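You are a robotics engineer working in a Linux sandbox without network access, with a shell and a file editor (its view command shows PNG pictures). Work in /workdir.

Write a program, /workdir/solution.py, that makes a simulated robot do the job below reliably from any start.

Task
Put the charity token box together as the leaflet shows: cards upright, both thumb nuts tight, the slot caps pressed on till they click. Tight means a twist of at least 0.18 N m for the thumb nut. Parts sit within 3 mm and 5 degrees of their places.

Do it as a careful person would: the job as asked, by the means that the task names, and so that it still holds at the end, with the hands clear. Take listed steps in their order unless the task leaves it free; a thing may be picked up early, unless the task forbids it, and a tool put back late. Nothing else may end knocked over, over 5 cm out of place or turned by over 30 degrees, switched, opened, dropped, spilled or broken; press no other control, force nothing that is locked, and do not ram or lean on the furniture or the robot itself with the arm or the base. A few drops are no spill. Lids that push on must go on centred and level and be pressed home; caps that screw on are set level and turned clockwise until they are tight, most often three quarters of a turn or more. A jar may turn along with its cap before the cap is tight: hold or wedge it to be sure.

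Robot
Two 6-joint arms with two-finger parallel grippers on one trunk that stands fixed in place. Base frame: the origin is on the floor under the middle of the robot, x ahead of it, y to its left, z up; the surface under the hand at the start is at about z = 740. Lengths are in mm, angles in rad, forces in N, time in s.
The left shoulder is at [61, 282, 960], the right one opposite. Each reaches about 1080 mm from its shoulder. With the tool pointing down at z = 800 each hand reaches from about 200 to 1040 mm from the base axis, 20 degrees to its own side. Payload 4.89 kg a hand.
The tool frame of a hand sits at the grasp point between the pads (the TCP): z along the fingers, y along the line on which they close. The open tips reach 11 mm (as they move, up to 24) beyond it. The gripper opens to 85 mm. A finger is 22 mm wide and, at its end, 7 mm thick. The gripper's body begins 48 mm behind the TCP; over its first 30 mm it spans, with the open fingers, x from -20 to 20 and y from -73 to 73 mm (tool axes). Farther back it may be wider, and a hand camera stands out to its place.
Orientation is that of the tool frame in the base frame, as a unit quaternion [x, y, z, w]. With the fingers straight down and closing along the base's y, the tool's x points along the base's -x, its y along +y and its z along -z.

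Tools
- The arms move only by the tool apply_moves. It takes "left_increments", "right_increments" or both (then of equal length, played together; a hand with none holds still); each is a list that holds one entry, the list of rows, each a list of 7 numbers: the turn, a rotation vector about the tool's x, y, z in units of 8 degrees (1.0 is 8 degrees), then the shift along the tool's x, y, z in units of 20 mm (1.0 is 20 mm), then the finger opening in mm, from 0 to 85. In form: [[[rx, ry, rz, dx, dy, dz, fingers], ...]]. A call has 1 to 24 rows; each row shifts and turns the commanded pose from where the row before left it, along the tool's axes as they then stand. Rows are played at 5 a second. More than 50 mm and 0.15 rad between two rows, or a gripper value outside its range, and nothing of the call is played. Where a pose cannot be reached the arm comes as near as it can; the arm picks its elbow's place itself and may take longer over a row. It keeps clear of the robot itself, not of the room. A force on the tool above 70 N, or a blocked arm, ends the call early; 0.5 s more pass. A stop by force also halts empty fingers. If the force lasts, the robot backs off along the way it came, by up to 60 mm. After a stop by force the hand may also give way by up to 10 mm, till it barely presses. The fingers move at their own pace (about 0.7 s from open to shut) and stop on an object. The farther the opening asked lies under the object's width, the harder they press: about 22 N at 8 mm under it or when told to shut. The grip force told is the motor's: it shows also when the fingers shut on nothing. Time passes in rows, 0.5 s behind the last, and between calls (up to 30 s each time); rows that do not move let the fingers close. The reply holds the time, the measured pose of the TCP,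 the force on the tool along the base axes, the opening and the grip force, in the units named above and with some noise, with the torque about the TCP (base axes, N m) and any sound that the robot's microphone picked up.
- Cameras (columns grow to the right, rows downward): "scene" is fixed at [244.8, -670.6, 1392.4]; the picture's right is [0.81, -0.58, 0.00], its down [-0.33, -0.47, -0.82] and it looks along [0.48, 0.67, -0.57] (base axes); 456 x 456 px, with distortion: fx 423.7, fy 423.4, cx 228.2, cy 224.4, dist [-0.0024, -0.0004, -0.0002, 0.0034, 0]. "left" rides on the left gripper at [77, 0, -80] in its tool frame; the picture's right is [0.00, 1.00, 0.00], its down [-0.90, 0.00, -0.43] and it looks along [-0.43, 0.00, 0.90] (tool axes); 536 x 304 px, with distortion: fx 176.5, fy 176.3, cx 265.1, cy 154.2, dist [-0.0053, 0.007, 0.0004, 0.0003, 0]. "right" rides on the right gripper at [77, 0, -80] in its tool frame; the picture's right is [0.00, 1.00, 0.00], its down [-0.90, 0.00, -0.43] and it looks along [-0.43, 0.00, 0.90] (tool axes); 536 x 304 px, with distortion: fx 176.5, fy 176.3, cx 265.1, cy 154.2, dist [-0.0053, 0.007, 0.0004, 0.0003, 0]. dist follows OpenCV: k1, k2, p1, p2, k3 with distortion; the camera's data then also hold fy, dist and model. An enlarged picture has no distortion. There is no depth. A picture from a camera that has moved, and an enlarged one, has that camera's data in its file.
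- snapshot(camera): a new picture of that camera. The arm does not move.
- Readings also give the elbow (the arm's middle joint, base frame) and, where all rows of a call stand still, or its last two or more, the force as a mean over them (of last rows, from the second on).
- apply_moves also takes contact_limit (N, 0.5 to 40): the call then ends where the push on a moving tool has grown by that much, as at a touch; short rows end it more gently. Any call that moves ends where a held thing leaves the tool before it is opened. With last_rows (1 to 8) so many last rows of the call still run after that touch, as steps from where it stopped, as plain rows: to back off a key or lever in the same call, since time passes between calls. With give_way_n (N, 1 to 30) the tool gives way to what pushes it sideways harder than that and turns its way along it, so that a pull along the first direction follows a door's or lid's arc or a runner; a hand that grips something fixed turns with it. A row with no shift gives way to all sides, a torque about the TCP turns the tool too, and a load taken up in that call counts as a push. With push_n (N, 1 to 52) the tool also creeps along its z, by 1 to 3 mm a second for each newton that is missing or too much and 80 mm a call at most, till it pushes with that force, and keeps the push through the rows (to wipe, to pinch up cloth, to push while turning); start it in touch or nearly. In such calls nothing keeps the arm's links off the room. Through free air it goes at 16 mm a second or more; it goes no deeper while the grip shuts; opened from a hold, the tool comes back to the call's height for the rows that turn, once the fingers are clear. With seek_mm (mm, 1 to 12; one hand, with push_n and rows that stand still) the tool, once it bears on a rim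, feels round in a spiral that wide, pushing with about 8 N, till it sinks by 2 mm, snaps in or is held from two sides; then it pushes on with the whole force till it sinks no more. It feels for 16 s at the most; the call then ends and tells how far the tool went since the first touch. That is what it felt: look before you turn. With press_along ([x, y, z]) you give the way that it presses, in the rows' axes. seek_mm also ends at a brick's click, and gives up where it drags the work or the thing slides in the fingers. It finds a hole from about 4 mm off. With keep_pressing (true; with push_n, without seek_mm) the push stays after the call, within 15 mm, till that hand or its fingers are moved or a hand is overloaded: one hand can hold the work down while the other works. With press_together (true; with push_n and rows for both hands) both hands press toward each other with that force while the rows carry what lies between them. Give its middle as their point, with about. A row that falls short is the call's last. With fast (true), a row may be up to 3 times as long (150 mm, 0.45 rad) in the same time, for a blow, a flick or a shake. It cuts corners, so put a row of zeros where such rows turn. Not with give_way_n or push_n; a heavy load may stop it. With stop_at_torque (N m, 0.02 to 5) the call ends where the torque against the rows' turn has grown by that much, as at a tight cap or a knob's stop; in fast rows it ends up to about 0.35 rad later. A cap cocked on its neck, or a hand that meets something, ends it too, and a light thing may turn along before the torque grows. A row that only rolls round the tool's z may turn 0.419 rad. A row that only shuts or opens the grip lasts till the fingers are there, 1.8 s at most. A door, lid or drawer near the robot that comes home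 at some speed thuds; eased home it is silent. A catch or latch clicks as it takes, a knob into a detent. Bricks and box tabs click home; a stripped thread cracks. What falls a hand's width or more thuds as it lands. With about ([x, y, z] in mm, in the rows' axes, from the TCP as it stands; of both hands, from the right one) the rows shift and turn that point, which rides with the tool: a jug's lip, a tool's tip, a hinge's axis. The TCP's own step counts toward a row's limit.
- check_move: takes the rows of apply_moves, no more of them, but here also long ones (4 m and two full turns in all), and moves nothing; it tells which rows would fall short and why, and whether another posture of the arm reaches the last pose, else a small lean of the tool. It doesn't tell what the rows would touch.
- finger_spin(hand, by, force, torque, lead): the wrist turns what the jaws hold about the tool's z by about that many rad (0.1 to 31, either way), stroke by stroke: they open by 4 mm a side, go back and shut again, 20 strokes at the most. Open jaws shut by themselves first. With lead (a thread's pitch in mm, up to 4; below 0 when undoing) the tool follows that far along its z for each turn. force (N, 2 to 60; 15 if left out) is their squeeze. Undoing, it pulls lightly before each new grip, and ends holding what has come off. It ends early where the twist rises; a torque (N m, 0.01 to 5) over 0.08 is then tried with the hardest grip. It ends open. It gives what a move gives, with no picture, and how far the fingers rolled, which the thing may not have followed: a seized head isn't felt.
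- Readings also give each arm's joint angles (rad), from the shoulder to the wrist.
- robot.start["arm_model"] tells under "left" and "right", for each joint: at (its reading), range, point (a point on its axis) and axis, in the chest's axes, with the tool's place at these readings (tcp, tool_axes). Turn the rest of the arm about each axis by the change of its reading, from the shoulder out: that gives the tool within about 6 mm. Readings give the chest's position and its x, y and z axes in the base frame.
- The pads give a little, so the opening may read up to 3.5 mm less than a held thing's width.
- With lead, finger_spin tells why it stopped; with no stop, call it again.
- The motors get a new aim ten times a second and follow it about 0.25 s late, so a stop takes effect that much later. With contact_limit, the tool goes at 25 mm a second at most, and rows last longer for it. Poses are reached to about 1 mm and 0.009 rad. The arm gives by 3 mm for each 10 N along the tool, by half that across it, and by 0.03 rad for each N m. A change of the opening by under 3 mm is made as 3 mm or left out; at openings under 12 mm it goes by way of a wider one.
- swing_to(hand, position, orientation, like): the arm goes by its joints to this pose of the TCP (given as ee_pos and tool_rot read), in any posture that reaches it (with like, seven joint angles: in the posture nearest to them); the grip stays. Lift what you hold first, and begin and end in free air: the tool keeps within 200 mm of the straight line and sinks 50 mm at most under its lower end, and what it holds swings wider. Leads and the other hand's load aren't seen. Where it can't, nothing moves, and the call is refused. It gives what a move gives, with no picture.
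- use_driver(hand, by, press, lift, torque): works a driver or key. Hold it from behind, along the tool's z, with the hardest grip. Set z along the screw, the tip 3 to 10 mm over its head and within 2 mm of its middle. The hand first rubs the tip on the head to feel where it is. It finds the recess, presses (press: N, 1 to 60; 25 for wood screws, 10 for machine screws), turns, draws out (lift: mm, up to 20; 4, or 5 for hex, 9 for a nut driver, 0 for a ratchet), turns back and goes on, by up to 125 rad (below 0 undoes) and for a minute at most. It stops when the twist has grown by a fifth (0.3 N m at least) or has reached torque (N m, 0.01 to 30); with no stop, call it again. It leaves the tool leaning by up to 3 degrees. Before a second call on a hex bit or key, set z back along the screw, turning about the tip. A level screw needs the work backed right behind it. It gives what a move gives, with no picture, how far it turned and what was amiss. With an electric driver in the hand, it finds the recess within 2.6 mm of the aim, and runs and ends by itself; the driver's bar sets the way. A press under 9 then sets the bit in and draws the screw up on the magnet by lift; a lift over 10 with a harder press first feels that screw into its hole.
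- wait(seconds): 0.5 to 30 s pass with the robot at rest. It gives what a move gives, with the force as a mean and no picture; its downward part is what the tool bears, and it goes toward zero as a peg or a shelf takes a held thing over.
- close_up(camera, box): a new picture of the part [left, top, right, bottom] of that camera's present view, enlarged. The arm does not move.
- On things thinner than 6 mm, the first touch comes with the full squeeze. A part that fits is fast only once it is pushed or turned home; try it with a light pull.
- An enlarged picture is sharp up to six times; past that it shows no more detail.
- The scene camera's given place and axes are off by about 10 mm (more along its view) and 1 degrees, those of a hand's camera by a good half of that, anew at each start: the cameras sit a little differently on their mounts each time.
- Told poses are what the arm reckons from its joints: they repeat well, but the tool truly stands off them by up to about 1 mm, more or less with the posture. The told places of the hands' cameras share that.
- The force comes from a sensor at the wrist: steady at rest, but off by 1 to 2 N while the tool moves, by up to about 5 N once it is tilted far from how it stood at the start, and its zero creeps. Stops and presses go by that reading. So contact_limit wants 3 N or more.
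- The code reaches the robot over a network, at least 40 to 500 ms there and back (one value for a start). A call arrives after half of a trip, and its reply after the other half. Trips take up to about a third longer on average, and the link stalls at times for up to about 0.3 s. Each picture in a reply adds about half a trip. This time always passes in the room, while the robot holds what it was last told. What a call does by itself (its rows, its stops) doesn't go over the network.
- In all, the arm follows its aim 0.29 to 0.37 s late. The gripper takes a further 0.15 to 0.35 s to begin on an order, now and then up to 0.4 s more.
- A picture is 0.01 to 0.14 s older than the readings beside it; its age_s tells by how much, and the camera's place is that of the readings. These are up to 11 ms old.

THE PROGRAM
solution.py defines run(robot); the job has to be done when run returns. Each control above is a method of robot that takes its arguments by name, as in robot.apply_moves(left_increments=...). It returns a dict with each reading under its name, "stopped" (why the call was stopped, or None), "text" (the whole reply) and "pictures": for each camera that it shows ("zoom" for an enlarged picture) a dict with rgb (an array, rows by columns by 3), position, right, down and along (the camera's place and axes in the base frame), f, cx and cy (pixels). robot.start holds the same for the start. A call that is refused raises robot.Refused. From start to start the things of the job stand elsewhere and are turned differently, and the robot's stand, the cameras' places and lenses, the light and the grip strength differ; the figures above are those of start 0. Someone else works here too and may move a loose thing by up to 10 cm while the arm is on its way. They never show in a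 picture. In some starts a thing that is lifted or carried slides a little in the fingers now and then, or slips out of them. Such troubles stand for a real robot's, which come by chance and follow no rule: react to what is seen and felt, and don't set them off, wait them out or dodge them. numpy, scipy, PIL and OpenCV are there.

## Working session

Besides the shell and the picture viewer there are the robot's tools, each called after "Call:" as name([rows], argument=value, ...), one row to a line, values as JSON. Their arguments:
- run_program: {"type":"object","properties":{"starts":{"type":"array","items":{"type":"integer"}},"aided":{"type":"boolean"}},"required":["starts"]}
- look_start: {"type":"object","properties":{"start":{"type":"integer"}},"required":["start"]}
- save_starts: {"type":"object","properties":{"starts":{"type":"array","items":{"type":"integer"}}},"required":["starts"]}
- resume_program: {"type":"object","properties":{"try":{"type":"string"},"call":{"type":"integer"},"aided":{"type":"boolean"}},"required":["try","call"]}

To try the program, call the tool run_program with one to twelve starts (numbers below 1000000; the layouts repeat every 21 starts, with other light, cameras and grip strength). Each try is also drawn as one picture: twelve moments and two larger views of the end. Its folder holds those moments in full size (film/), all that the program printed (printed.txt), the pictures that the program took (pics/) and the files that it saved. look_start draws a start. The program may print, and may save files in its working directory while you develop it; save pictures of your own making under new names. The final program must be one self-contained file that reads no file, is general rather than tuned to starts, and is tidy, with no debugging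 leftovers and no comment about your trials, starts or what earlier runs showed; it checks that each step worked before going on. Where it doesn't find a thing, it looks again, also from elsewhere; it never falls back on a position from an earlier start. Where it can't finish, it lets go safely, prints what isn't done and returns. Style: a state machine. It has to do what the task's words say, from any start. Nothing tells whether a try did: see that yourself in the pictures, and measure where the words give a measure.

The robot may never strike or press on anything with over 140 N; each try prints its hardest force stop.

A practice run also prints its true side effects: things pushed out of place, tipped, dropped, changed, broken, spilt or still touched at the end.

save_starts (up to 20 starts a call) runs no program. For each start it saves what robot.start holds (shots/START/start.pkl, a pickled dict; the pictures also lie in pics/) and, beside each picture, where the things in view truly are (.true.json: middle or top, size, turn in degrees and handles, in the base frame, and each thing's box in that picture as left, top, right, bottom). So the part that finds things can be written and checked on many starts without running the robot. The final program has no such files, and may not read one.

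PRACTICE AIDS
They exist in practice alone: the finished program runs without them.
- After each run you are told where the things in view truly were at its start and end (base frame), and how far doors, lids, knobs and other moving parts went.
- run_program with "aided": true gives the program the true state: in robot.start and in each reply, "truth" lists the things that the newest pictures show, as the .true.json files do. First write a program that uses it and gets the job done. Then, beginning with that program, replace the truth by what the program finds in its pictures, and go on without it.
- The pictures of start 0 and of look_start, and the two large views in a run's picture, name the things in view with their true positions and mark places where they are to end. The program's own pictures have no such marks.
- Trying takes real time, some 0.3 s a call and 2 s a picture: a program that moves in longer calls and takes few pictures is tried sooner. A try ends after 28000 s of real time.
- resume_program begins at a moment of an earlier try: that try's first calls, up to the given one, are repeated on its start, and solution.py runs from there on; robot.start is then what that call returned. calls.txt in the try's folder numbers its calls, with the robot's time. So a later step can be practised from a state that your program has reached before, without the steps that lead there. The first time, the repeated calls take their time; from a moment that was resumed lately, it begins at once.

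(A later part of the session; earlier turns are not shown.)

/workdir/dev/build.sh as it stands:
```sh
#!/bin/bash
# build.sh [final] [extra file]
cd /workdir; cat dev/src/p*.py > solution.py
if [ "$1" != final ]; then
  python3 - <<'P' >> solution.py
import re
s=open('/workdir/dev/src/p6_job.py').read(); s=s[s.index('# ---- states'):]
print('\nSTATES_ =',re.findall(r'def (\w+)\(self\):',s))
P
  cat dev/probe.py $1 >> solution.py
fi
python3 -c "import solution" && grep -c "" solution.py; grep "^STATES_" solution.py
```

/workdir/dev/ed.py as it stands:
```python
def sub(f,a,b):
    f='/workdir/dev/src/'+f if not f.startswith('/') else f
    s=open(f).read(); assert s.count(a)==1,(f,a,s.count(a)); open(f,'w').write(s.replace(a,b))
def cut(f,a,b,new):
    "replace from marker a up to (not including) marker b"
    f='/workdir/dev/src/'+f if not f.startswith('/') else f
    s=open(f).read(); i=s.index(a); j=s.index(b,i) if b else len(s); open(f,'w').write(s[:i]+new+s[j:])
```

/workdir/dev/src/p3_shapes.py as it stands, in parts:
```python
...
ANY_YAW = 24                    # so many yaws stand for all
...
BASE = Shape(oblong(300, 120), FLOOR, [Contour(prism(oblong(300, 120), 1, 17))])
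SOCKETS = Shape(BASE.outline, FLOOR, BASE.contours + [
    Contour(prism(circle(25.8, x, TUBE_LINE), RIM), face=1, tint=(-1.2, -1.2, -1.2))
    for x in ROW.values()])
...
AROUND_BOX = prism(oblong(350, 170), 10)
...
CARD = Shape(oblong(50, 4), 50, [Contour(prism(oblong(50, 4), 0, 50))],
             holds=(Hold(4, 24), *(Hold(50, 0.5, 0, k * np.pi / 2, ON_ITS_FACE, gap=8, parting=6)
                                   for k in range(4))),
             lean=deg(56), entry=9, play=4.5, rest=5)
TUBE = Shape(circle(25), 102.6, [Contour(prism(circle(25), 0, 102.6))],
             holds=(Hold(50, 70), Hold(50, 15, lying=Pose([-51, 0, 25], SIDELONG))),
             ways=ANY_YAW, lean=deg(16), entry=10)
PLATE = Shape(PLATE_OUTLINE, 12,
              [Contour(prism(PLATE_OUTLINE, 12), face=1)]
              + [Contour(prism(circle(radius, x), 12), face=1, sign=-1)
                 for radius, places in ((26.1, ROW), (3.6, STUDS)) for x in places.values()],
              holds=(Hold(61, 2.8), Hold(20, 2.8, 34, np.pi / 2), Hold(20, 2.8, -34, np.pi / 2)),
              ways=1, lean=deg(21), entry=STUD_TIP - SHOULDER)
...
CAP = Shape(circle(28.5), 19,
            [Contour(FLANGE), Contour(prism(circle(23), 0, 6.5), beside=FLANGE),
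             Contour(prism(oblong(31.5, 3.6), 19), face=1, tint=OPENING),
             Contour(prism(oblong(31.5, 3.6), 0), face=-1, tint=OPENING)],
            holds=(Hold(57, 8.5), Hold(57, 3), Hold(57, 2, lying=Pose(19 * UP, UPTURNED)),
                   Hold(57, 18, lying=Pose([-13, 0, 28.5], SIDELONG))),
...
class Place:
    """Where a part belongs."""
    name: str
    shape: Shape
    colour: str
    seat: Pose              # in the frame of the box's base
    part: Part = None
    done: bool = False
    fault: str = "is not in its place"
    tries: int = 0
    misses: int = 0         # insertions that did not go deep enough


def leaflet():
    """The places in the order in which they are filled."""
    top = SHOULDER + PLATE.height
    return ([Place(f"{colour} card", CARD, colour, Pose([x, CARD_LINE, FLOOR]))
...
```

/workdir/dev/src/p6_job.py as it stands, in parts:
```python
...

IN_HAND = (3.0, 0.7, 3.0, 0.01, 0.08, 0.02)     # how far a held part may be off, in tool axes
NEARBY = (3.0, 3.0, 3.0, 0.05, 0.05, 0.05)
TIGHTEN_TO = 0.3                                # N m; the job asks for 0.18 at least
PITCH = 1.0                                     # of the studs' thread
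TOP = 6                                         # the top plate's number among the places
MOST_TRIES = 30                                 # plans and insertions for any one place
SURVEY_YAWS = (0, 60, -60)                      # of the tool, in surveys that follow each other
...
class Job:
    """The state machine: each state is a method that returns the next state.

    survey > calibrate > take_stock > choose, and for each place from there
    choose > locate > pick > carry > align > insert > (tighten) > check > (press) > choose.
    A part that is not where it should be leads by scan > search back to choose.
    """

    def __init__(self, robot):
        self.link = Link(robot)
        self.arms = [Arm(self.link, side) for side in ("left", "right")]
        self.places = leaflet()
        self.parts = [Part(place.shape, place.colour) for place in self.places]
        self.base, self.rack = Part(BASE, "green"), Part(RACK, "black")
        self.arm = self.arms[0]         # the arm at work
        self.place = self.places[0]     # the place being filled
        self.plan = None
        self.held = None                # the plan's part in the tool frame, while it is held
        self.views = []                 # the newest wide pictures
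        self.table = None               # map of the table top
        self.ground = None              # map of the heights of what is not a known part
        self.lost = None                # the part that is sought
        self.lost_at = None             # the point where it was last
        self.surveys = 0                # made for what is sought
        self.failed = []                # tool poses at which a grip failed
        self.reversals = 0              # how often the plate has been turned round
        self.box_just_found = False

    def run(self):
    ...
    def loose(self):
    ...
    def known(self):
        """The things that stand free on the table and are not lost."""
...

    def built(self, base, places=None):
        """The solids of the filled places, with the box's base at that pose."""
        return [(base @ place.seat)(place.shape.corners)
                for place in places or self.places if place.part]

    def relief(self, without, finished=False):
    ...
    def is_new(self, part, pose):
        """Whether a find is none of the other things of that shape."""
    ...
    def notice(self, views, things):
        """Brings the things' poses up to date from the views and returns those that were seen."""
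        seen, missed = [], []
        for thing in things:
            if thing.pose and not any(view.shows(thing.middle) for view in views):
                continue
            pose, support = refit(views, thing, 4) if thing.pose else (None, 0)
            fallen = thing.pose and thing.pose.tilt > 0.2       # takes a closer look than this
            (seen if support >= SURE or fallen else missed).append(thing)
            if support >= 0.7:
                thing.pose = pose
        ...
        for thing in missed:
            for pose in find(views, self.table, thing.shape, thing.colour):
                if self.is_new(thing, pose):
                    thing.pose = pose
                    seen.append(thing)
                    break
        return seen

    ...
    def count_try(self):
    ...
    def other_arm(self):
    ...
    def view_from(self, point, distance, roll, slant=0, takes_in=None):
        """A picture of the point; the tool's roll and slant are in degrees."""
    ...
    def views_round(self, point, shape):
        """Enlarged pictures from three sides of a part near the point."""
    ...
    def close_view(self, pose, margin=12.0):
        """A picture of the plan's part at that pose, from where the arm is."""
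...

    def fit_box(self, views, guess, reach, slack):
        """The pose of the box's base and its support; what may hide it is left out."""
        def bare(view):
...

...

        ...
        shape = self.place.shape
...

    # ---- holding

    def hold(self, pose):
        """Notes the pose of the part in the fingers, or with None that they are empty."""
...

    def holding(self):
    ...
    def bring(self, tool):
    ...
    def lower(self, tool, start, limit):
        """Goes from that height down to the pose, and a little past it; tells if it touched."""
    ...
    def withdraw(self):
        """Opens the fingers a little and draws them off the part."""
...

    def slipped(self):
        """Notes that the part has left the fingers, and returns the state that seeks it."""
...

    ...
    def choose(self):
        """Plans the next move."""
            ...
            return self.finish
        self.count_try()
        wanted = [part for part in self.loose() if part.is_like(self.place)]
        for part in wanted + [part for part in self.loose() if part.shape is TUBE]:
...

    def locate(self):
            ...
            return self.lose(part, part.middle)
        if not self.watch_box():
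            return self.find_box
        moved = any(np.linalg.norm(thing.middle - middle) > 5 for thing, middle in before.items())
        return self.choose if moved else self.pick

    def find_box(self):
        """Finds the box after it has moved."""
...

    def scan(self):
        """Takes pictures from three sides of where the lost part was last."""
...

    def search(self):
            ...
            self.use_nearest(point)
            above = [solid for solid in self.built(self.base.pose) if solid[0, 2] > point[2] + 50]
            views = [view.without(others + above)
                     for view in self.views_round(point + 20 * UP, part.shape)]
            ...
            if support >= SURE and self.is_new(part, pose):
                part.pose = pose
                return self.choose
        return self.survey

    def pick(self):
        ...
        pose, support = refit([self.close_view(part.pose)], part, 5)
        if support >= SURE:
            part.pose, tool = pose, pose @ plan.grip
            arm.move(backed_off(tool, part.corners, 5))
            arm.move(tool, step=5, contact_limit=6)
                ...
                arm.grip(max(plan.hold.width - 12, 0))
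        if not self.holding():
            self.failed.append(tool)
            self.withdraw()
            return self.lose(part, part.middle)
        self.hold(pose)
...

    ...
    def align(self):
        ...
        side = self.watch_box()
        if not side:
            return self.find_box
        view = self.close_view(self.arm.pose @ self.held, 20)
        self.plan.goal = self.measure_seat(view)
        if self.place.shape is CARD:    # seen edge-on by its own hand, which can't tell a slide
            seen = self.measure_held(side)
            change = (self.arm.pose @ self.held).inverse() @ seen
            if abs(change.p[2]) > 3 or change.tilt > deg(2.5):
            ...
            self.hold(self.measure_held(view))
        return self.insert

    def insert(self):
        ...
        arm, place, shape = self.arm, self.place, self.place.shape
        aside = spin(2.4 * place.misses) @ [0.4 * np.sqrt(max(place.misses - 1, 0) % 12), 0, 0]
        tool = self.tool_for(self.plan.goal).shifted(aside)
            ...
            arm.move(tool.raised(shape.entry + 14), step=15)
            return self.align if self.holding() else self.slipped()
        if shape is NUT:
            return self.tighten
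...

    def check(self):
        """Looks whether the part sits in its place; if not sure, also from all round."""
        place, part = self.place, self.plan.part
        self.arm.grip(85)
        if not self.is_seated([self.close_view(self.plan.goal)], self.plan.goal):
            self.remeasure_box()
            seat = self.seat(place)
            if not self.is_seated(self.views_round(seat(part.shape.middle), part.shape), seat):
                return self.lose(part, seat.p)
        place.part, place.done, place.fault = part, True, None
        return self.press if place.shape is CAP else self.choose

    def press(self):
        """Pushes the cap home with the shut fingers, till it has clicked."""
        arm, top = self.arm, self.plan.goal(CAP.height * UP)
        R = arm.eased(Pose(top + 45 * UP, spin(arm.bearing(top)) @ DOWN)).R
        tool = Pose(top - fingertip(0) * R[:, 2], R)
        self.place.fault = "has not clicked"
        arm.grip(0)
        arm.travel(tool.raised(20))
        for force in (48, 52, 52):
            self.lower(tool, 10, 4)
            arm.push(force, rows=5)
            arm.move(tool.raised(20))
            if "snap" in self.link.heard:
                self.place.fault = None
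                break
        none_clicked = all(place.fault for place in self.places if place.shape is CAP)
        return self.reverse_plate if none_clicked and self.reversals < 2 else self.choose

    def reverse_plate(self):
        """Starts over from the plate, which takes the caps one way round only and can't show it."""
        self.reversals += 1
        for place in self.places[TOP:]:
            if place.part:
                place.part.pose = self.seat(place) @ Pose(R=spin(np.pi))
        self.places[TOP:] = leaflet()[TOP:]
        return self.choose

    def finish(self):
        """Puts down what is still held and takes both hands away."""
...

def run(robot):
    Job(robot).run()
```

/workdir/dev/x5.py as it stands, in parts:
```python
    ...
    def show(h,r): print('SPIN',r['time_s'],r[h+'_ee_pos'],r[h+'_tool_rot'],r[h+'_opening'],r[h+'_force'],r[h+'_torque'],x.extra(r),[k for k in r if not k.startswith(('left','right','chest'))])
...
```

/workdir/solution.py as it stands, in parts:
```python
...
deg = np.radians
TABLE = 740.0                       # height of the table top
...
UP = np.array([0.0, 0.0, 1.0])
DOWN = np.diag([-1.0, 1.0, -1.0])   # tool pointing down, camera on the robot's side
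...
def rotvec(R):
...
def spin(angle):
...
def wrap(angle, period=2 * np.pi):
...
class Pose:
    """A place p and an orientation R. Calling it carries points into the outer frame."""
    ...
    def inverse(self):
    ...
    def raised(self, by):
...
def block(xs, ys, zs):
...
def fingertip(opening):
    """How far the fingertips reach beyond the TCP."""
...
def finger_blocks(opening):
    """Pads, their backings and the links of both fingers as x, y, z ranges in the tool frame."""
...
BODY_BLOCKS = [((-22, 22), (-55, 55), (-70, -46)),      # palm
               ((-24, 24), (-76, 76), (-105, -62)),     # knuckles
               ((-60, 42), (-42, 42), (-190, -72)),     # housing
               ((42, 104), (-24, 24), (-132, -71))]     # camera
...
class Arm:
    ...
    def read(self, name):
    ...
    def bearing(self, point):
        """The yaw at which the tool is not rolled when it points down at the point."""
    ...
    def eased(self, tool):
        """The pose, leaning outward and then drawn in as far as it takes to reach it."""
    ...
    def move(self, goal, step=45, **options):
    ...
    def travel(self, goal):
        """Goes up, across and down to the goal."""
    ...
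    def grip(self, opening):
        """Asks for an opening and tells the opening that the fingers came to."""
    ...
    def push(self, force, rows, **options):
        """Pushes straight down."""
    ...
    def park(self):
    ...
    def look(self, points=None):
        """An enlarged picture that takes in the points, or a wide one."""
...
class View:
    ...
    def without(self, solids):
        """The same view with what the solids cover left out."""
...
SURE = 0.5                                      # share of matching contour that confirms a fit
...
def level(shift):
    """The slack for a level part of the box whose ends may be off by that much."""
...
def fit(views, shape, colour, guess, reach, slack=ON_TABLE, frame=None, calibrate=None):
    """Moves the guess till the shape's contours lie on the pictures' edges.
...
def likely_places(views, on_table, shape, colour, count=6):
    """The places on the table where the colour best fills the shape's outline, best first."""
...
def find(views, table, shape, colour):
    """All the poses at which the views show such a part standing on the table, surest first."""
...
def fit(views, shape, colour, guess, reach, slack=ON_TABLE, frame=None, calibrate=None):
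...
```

```bash
cd /workdir/dev; python3 - <<'E'
from ed import *
J='p6_job.py'
sub('p3_shapes.py','''    misses: int = 0         # insertions that did not go deep enough
''','''    misses: int = 0         # insertions that did not go deep enough
    inspected: bool = False     # whether the box was looked over while this place was next

    def vacate(self):
        self.part, self.done, self.fault = None, False, Place.fault
''')
sub(J,'''        self.box_just_found = False
''','')
sub(J,'''IN_HAND = (3.0, 0.7, 3.0, 0.01, 0.08, 0.02)     # how far a held part may be off, in tool axes
''','''IN_HAND = (3.0, 0.7, 3.0, 0.01, 0.08, 0.02)     # how far a held part may be off, in tool axes
UNSLID = (0.5, 0.7, 0.5, 0.01, 0.005, 0.02)     # and one that is known not to have slid
''')
sub(J,'''            for pose in find(views, self.table, thing.shape, thing.colour):
                if self.is_new(thing, pose):
''','''            for pose in find(views, self.table, thing.shape, thing.colour):
                near = not thing.pose or np.linalg.norm(pose.p - thing.pose.p) < 130
                if near and self.is_new(thing, pose):
''')
sub(J,'''    def built(self, base, places=None):
        """The solids of the filled places, with the box's base at that pose."""
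        return [(base @ place.seat)(place.shape.corners)
                for place in places or self.places if place.part]
''','''    def built(self, base, above=0):
        """The solids of the filled places above a height on the base, which has that pose."""
        return [(base @ place.seat)(place.shape.corners)
                for place in self.places if place.part and place.seat.p[2] > above]
''')
cut(J,'    def fit_box(self, views','    # ---- holding','''    def bare(self, view, built):
        """The view less what these solids, the loose things and a held part cover."""
        tool = view.tool if view.arm is self.arm else self.arm.pose
        return view.without(built + [thing.corners for thing in self.known()]
                            + [tool(self.arm.load)] * bool(self.held))

    def watch_box(self):
        """Has the resting arm look at the box: its picture, or None if the box may have moved."""
        base, hand = self.base.pose, finger_blocks(self.arm.read("opening")) + BODY_BLOCKS
        view = self.other_arm.look(base(AROUND_BOX))
        view = view.without(self.arm.pose(block(*ranges)) for ranges in hand)
        seen, support = fit([self.bare(view, self.built(base))], BASE, "green", base, 8, level(8))
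        unmoved = support >= 0.6 and np.abs(seen(BASE.corners) - base(BASE.corners)).max() < 6
        return view if unmoved or self.place.inspected else None

    def measure_box(self, views):
        """Finds the box's base in the views; tells whether it is there."""
        old, found = self.base.pose, []
        for pose in [old] + likely_places(views, self.table, BASE, "green", 2):
            pose = Pose(pose.p, spin(old.yaw + wrap(pose.yaw - old.yaw, np.pi)))
            for reach in (16, 4):
                pose, support = fit([self.bare(view, self.built(pose)) for view in views],
                                    SOCKETS, "green", pose, reach, level(30))
            found.append((support, pose))
        support, pose = max(found, key=lambda find: find[0])
        if support >= SURE:
            self.base.pose = Pose([*pose.p[:2], TABLE], spin(pose.yaw))
        return support >= SURE

    def measure_seat(self, view):
        """The place's seat as a close picture of the base, or of the top plate, shows it."""
        base, top = self.base.pose, self.places[TOP]
        shape, colour, seat = (PLATE, "white", top.seat) if top.part else (SOCKETS, "green", Pose())
        pose, support = fit([self.bare(view, self.built(base, seat.p[2]))], shape, colour,
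                            base @ seat, 2, level(0.7))
        return (pose @ seat.inverse() if support >= SURE else base) @ self.place.seat

    def measure_held(self, view, slides=(5, 10, 15, 20), slack=IN_HAND):
        """The held part's pose; it may have slid down in the fingers by about so much."""
        part, tool = self.plan.part, self.arm.pose
        best, to_beat = tool @ self.held, 0.35
        for slid in (0, *slides):
            pose, support = fit([view], part.shape, part.colour, (tool @ self.held).raised(-slid),
                                4, slack, tool @ Pose([0, 0, 10]))
            if support >= to_beat:
                best, to_beat = pose, support + 0.15
        return best

    def measure_card(self, view, side):
        """The held card's pose. Its own hand sees it edge-on; a slide shows only from the side."""
        seen = self.measure_held(side)
        change = (self.arm.pose @ self.held).inverse() @ seen
        if slid := abs(change.p[2]) > 3 or change.tilt > deg(2.5):
            self.hold(seen)
        cards = [place.part.corners for place in self.places if place.part and place.shape is CARD]
        return self.measure_held(view.without(cards), (), IN_HAND if slid else UNSLID)

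    def is_seated(self, views, place):
        """Whether the views show the place's part within 3 mm and 5 degrees of its seat."""
        shape, seat = place.shape, self.seat(place)
        above = self.built(self.base.pose, place.seat.p[2] + shape.height)
        pose, support = fit([view.without(above) for view in views], shape, place.colour, seat, 4,
                            NEARBY, seat @ Pose(shape.middle))
        off = seat.inverse() @ pose
        angle = off.tilt if shape.ways == ANY_YAW else np.linalg.norm(rotvec(off.R))
        return (support >= (0.3 if shape is TUBE else SURE) and angle < deg(5)
                and np.linalg.norm(off(shape.middle) - shape.middle) < 3)

''')
sub(J,'''    def slipped(self):''','''    def put_back(self):
        """Leaves the held part where it was taken from."""
        tool = self.plan.part.pose @ self.held.inverse()
        self.bring(tool.raised(25))
        self.lower(tool.raised(-5), 25, 4)
        self.hold(None)
        self.withdraw()

    def slipped(self):''')
sub(J,'''        if not self.watch_box():
            return self.find_box
''','''        if not self.watch_box():
            return self.inspect
''')
cut(J,'    def find_box(self):','    def scan(self):','''    def inspect(self):
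        """Looks from three sides where the box stands and whether all that is in it sits right."""
        self.count_try()
        if self.held and self.plan.part.shape is not CARD:
            self.put_back()
        views = [self.view_from(self.base.pose.p, 400, roll + 25 * (self.place.tries % 3 - 1))
                 for roll in (-90, 0, 90)]
        if not self.measure_box(views):
            return self.inspect
        self.place.inspected = True
        for place in reversed(self.places):
            shape, seat = place.shape, self.seat(place)
            if not place.part:
                continue
            place.part.pose = seat
            held_down = shape in (TUBE, PLATE) and self.built(self.base.pose, place.seat.p[2])
            if not (held_down or self.is_seated(views, place)
                    or self.is_seated(self.views_round(seat(shape.middle), shape), place)):
                place.part.pose = None
                place.vacate()
        return self.carry if self.held else self.choose

''')
sub(J,'''            above = [solid for solid in self.built(self.base.pose) if solid[0, 2] > point[2] + 50]
''','''            above = self.built(self.base.pose, point[2] - TABLE + 50)
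''')
sub(J,'''                part.pose = pose
                return self.choose
        return self.survey''','''                part.pose = pose
                return self.inspect
        return self.survey''')
sub(J,'''        if support >= SURE:
            part.pose, tool = pose, pose @ plan.grip
''','''        alike = part.shape is PLATE and part is not self.lost   # it half fits a hole farther on
        if support >= (0.8 if alike else SURE):
            part.pose, tool = pose, pose @ plan.grip
''')
cut(J,'''        if not side:
            return self.find_box''','        return self.insert','''        if not side:
            return self.inspect
        view = self.close_view(self.arm.pose @ self.held, 20)
        self.plan.goal = self.measure_seat(view)
        is_card = self.place.shape is CARD
        self.hold(self.measure_card(view, side) if is_card else self.measure_held(view))
''')
sub(J,'[0.4 * np.sqrt(max(place.misses - 1, 0) % 12), 0, 0]','[0.55 * np.sqrt(max(place.misses - 1, 0) % 10), 0, 0]')
sub(J,'''            return self.align if self.holding() else self.slipped()
''','''            if not self.holding():
                return self.slipped()
            return self.align if place.misses % 5 else self.inspect
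''')
cut(J,'    def check(self):','def run(robot)','''    def check(self):
        """Looks whether the part sits in its place."""
        place = self.place
        place.part = self.plan.part
        place.fault = "has not clicked" if place.shape is CAP else None
        place.done = not place.fault
        self.arm.grip(85)
        seated = self.is_seated([self.close_view(self.plan.goal)], place)
        return self.choose if seated else self.inspect

    def press(self):
        """Pushes the cap home with the shut fingers, till it has clicked."""
        arm, place = self.arm, self.place
        top = self.seat(place)(CAP.height * UP)
        R = arm.eased(Pose(top + 45 * UP, spin(arm.bearing(top)) @ DOWN)).R
        tool = Pose(top - fingertip(0) * R[:, 2], R)
        arm.grip(0)
        arm.travel(tool.raised(20))
        for force in (48, 52, 52):
            self.lower(tool, 10, 4)
            arm.push(force, rows=5)
            arm.move(tool.raised(20))
            if "snap" in self.link.heard:
                place.fault = None
                break
        if self.reversals < 2 and all(other.fault for other in self.places if other.shape is CAP):
            return self.reverse_plate
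        place.done = True
        return self.inspect if place is self.places[-1] else self.choose

    def reverse_plate(self):
        """Starts over from the plate: caps click into it one way round only, which doesn't show."""
        self.reversals += 1
        for place in self.places[TOP:]:
            if place.part:
                place.part.pose = self.seat(place) @ Pose(R=spin(np.pi))
                place.vacate()
        return self.choose

    def finish(self):
        """Puts down what is still held and takes both hands away."""
        if self.held and self.holding():
            self.put_back()
        self.arm.park()
        self.other_arm.park()


''')
sub(J,'''        self.count_try()
        wanted = [part for part in self.loose()''','''        if self.place.part:
            return self.press
        self.count_try()
        wanted = [part for part in self.loose()''')
sub(J,'''    survey > calibrate > take_stock > choose, and for each place from there
    choose > locate > pick > carry > align > insert > (tighten) > check > (press) > choose.
    A part that is not where it should be leads by scan > search back to choose.
''','''    At first:              survey > calibrate > take_stock > choose
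    To fill a place:       choose > locate > pick > carry > align > insert > (tighten) > check
    To move a part aside:  choose > locate > pick > (unscrew) > carry > set_down
    For a cap that is in:  choose > press > (reverse_plate)
    For a lost part:       scan > search > (survey > search) > inspect
    At last:               inspect > choose > finish
''')
sub(J,'MOST_TRIES = 30 ','MOST_TRIES = 40 ')
E
grep -n "find_box\|fit_box\|remeasure" src/*; cd ..; dev/build.sh; python3 -m pyflakes solution.py 2>/dev/null | head; grep -B2 -A12 "\[press\]" runs/020_start0/log.txt | cut -c1-260 | head -24
```

```text
1753
STATES_ = ['survey', 'calibrate', 'take_stock', 'choose', 'locate', 'inspect', 'scan', 'search', 'pick', 'carry', 'set_down', 'align', 'insert', 'tighten', 'unscrew', 'check', 'press', 'reverse_plate', 'finish']
  [check] #289 t=832.3
    fit CAP blue #291 sup=1.00 at=[816.27  76.03 863.29] d=[-0.09  0.11  0.79] r=[-0.66 -0.08  0.41] TRUE-est=[-0.4 -0.   0.2] yaw0.0 tilt0
  [press] #291 t=833.7
    #296 apply_moves t=843.7 ['contact_limit'] p=[816.2, 76.0, 906.3] F=[-0.6, -0.6, 1.9] T=[0.11, -0.1, 0.02] op=0.0 stopped in row 7 (left hand): TOUCH
    #297 apply_moves t=845.6 ['push_n', 'press_along'] p=[816.1, 76.3, 904.9] F=[-9.5, 2.9, 45.8] T=[0.25, 0.15, 0.02] op=0.0 heard: snap
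    SHORT left by 21 of [816.16  75.94 925.5 ]
== yellow cap from [ 933.2  -121.67  739.99] right lean 5/5 w 57 cost 15 cpu 0.1
  [locate] #298 t=846.6
    fit SOCKETS green #302 sup=0.61 at=[795.79   6.92 740.  ] d=[-1.69  0.2   0.  ] r=[-0.   -0.   -0.33] TRUE-est=[ 1.2  0.1 -0.5] yaw0.1 tilt0
  [pick] #302 t=854.2
    fit CAP yellow #304 sup=1.00 at=[ 933.17 -120.59  739.98] d=[ 0.01  0.24 -0.01] r=[-0.    0.   -0.39] TRUE-est=[-0.2 -0.4 -0.5] yaw-0.0 tilt0
    #306 apply_moves t=860.8 ['contact_limit'] p=[932.1, -121.1, 769.1] F=[-0.5, 0.0, 0.3] T=[0.03, -0.08, 0.0] op=75.2 
  [carry] #307 t=862.3
    route 20 rows, heights [13, 52, 79, 129, 152, 153, 156] cpu 0.1
  [align] #308 t=867.3
--
  [check] #316 t=883.1
    fit CAP yellow #318 sup=0.99 at=[815.73   8.55 862.89] d=[-1.77  0.25  0.39] r=[-0.28  0.58  0.97] TRUE-est=[ 0.2 -0.5  0.6] yaw-0.0 tilt0
  [press] #318 t=884.6
    #323 apply_moves t=894.3 ['contact_limit'] p=[815.1, 7.6, 907.1] F=[-0.1, -0.1, 1.0] T=[0.01, -0.02, 0.0] op=0.0 stopped in row 8 (right hand): TOUCH
    #324 apply_moves t=896.1 ['push_n', 'press_along'] p=[815.2, 7.7, 905.6] F=[-6.0, -3.1, 45.2] T=[-0.12, 0.31, 0.0] op=0.0 heard: snap
    SHORT right by 20 of [815.48   6.79 925.5 ]
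== red cap from [ 768.23 -432.72  740.  ] right lean 0/0 w 57 cost 8 cpu 0.2
  [locate] #325 t=897.2
```

```bash
cd /workdir && ls dev dev/src && wc -l dev/src/* solution.py && cat dev/build.sh
```

```text
dev:
b1.py
b2.py
b3.py
ba.pkl
ba.py
build.sh
c1.py
c2.py
c3.py
c5.py
c6.py
c7.py
c8.py
cards19.pkl
col.py
d1.py
d2.py
ed.py
i1.py
jobs.pkl
jobs.py
lg.sh
lib.py
mont.py
n1.py
n2.py
n3.py
off.py
pl.py
probe.py
rect.py
shape.py
shape2.py
shape3.py
src
src_v1
src_v2
st.py
sum.sh
sup.py
t1.py
t2.py
t3.py
t4.py
t5.py
tab.py
tab.txt
tab2.py
v.py
v2.py
x1.py
x2.py
x3.py
x4.py
x5.py
x6.py
x7.py
xlib.py

dev/src:
p1_geom.py
p2_arm.py
p3_shapes.py
p4_vision.py
p5_plan.py
p6_job.py
   107 dev/src/p1_geom.py
   206 dev/src/p2_arm.py
   185 dev/src/p3_shapes.py
   376 dev/src/p4_vision.py
   175 dev/src/p5_plan.py
   599 dev/src/p6_job.py
  1753 solution.py
  3401 total
#!/bin/bash
# build.sh [final] [extra file]
cd /workdir; cat dev/src/p*.py > solution.py
if [ "$1" != final ]; then
  python3 - <<'P' >> solution.py
import re
s=open('/workdir/dev/src/p6_job.py').read(); s=s[s.index('# ---- states'):]
print('\nSTATES_ =',re.findall(r'def (\w+)\(self\):',s))
P
  cat dev/probe.py $1 >> solution.py
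fi
python3 -c "import solution" && grep -c "" solution.py; grep "^STATES_" solution.py
```

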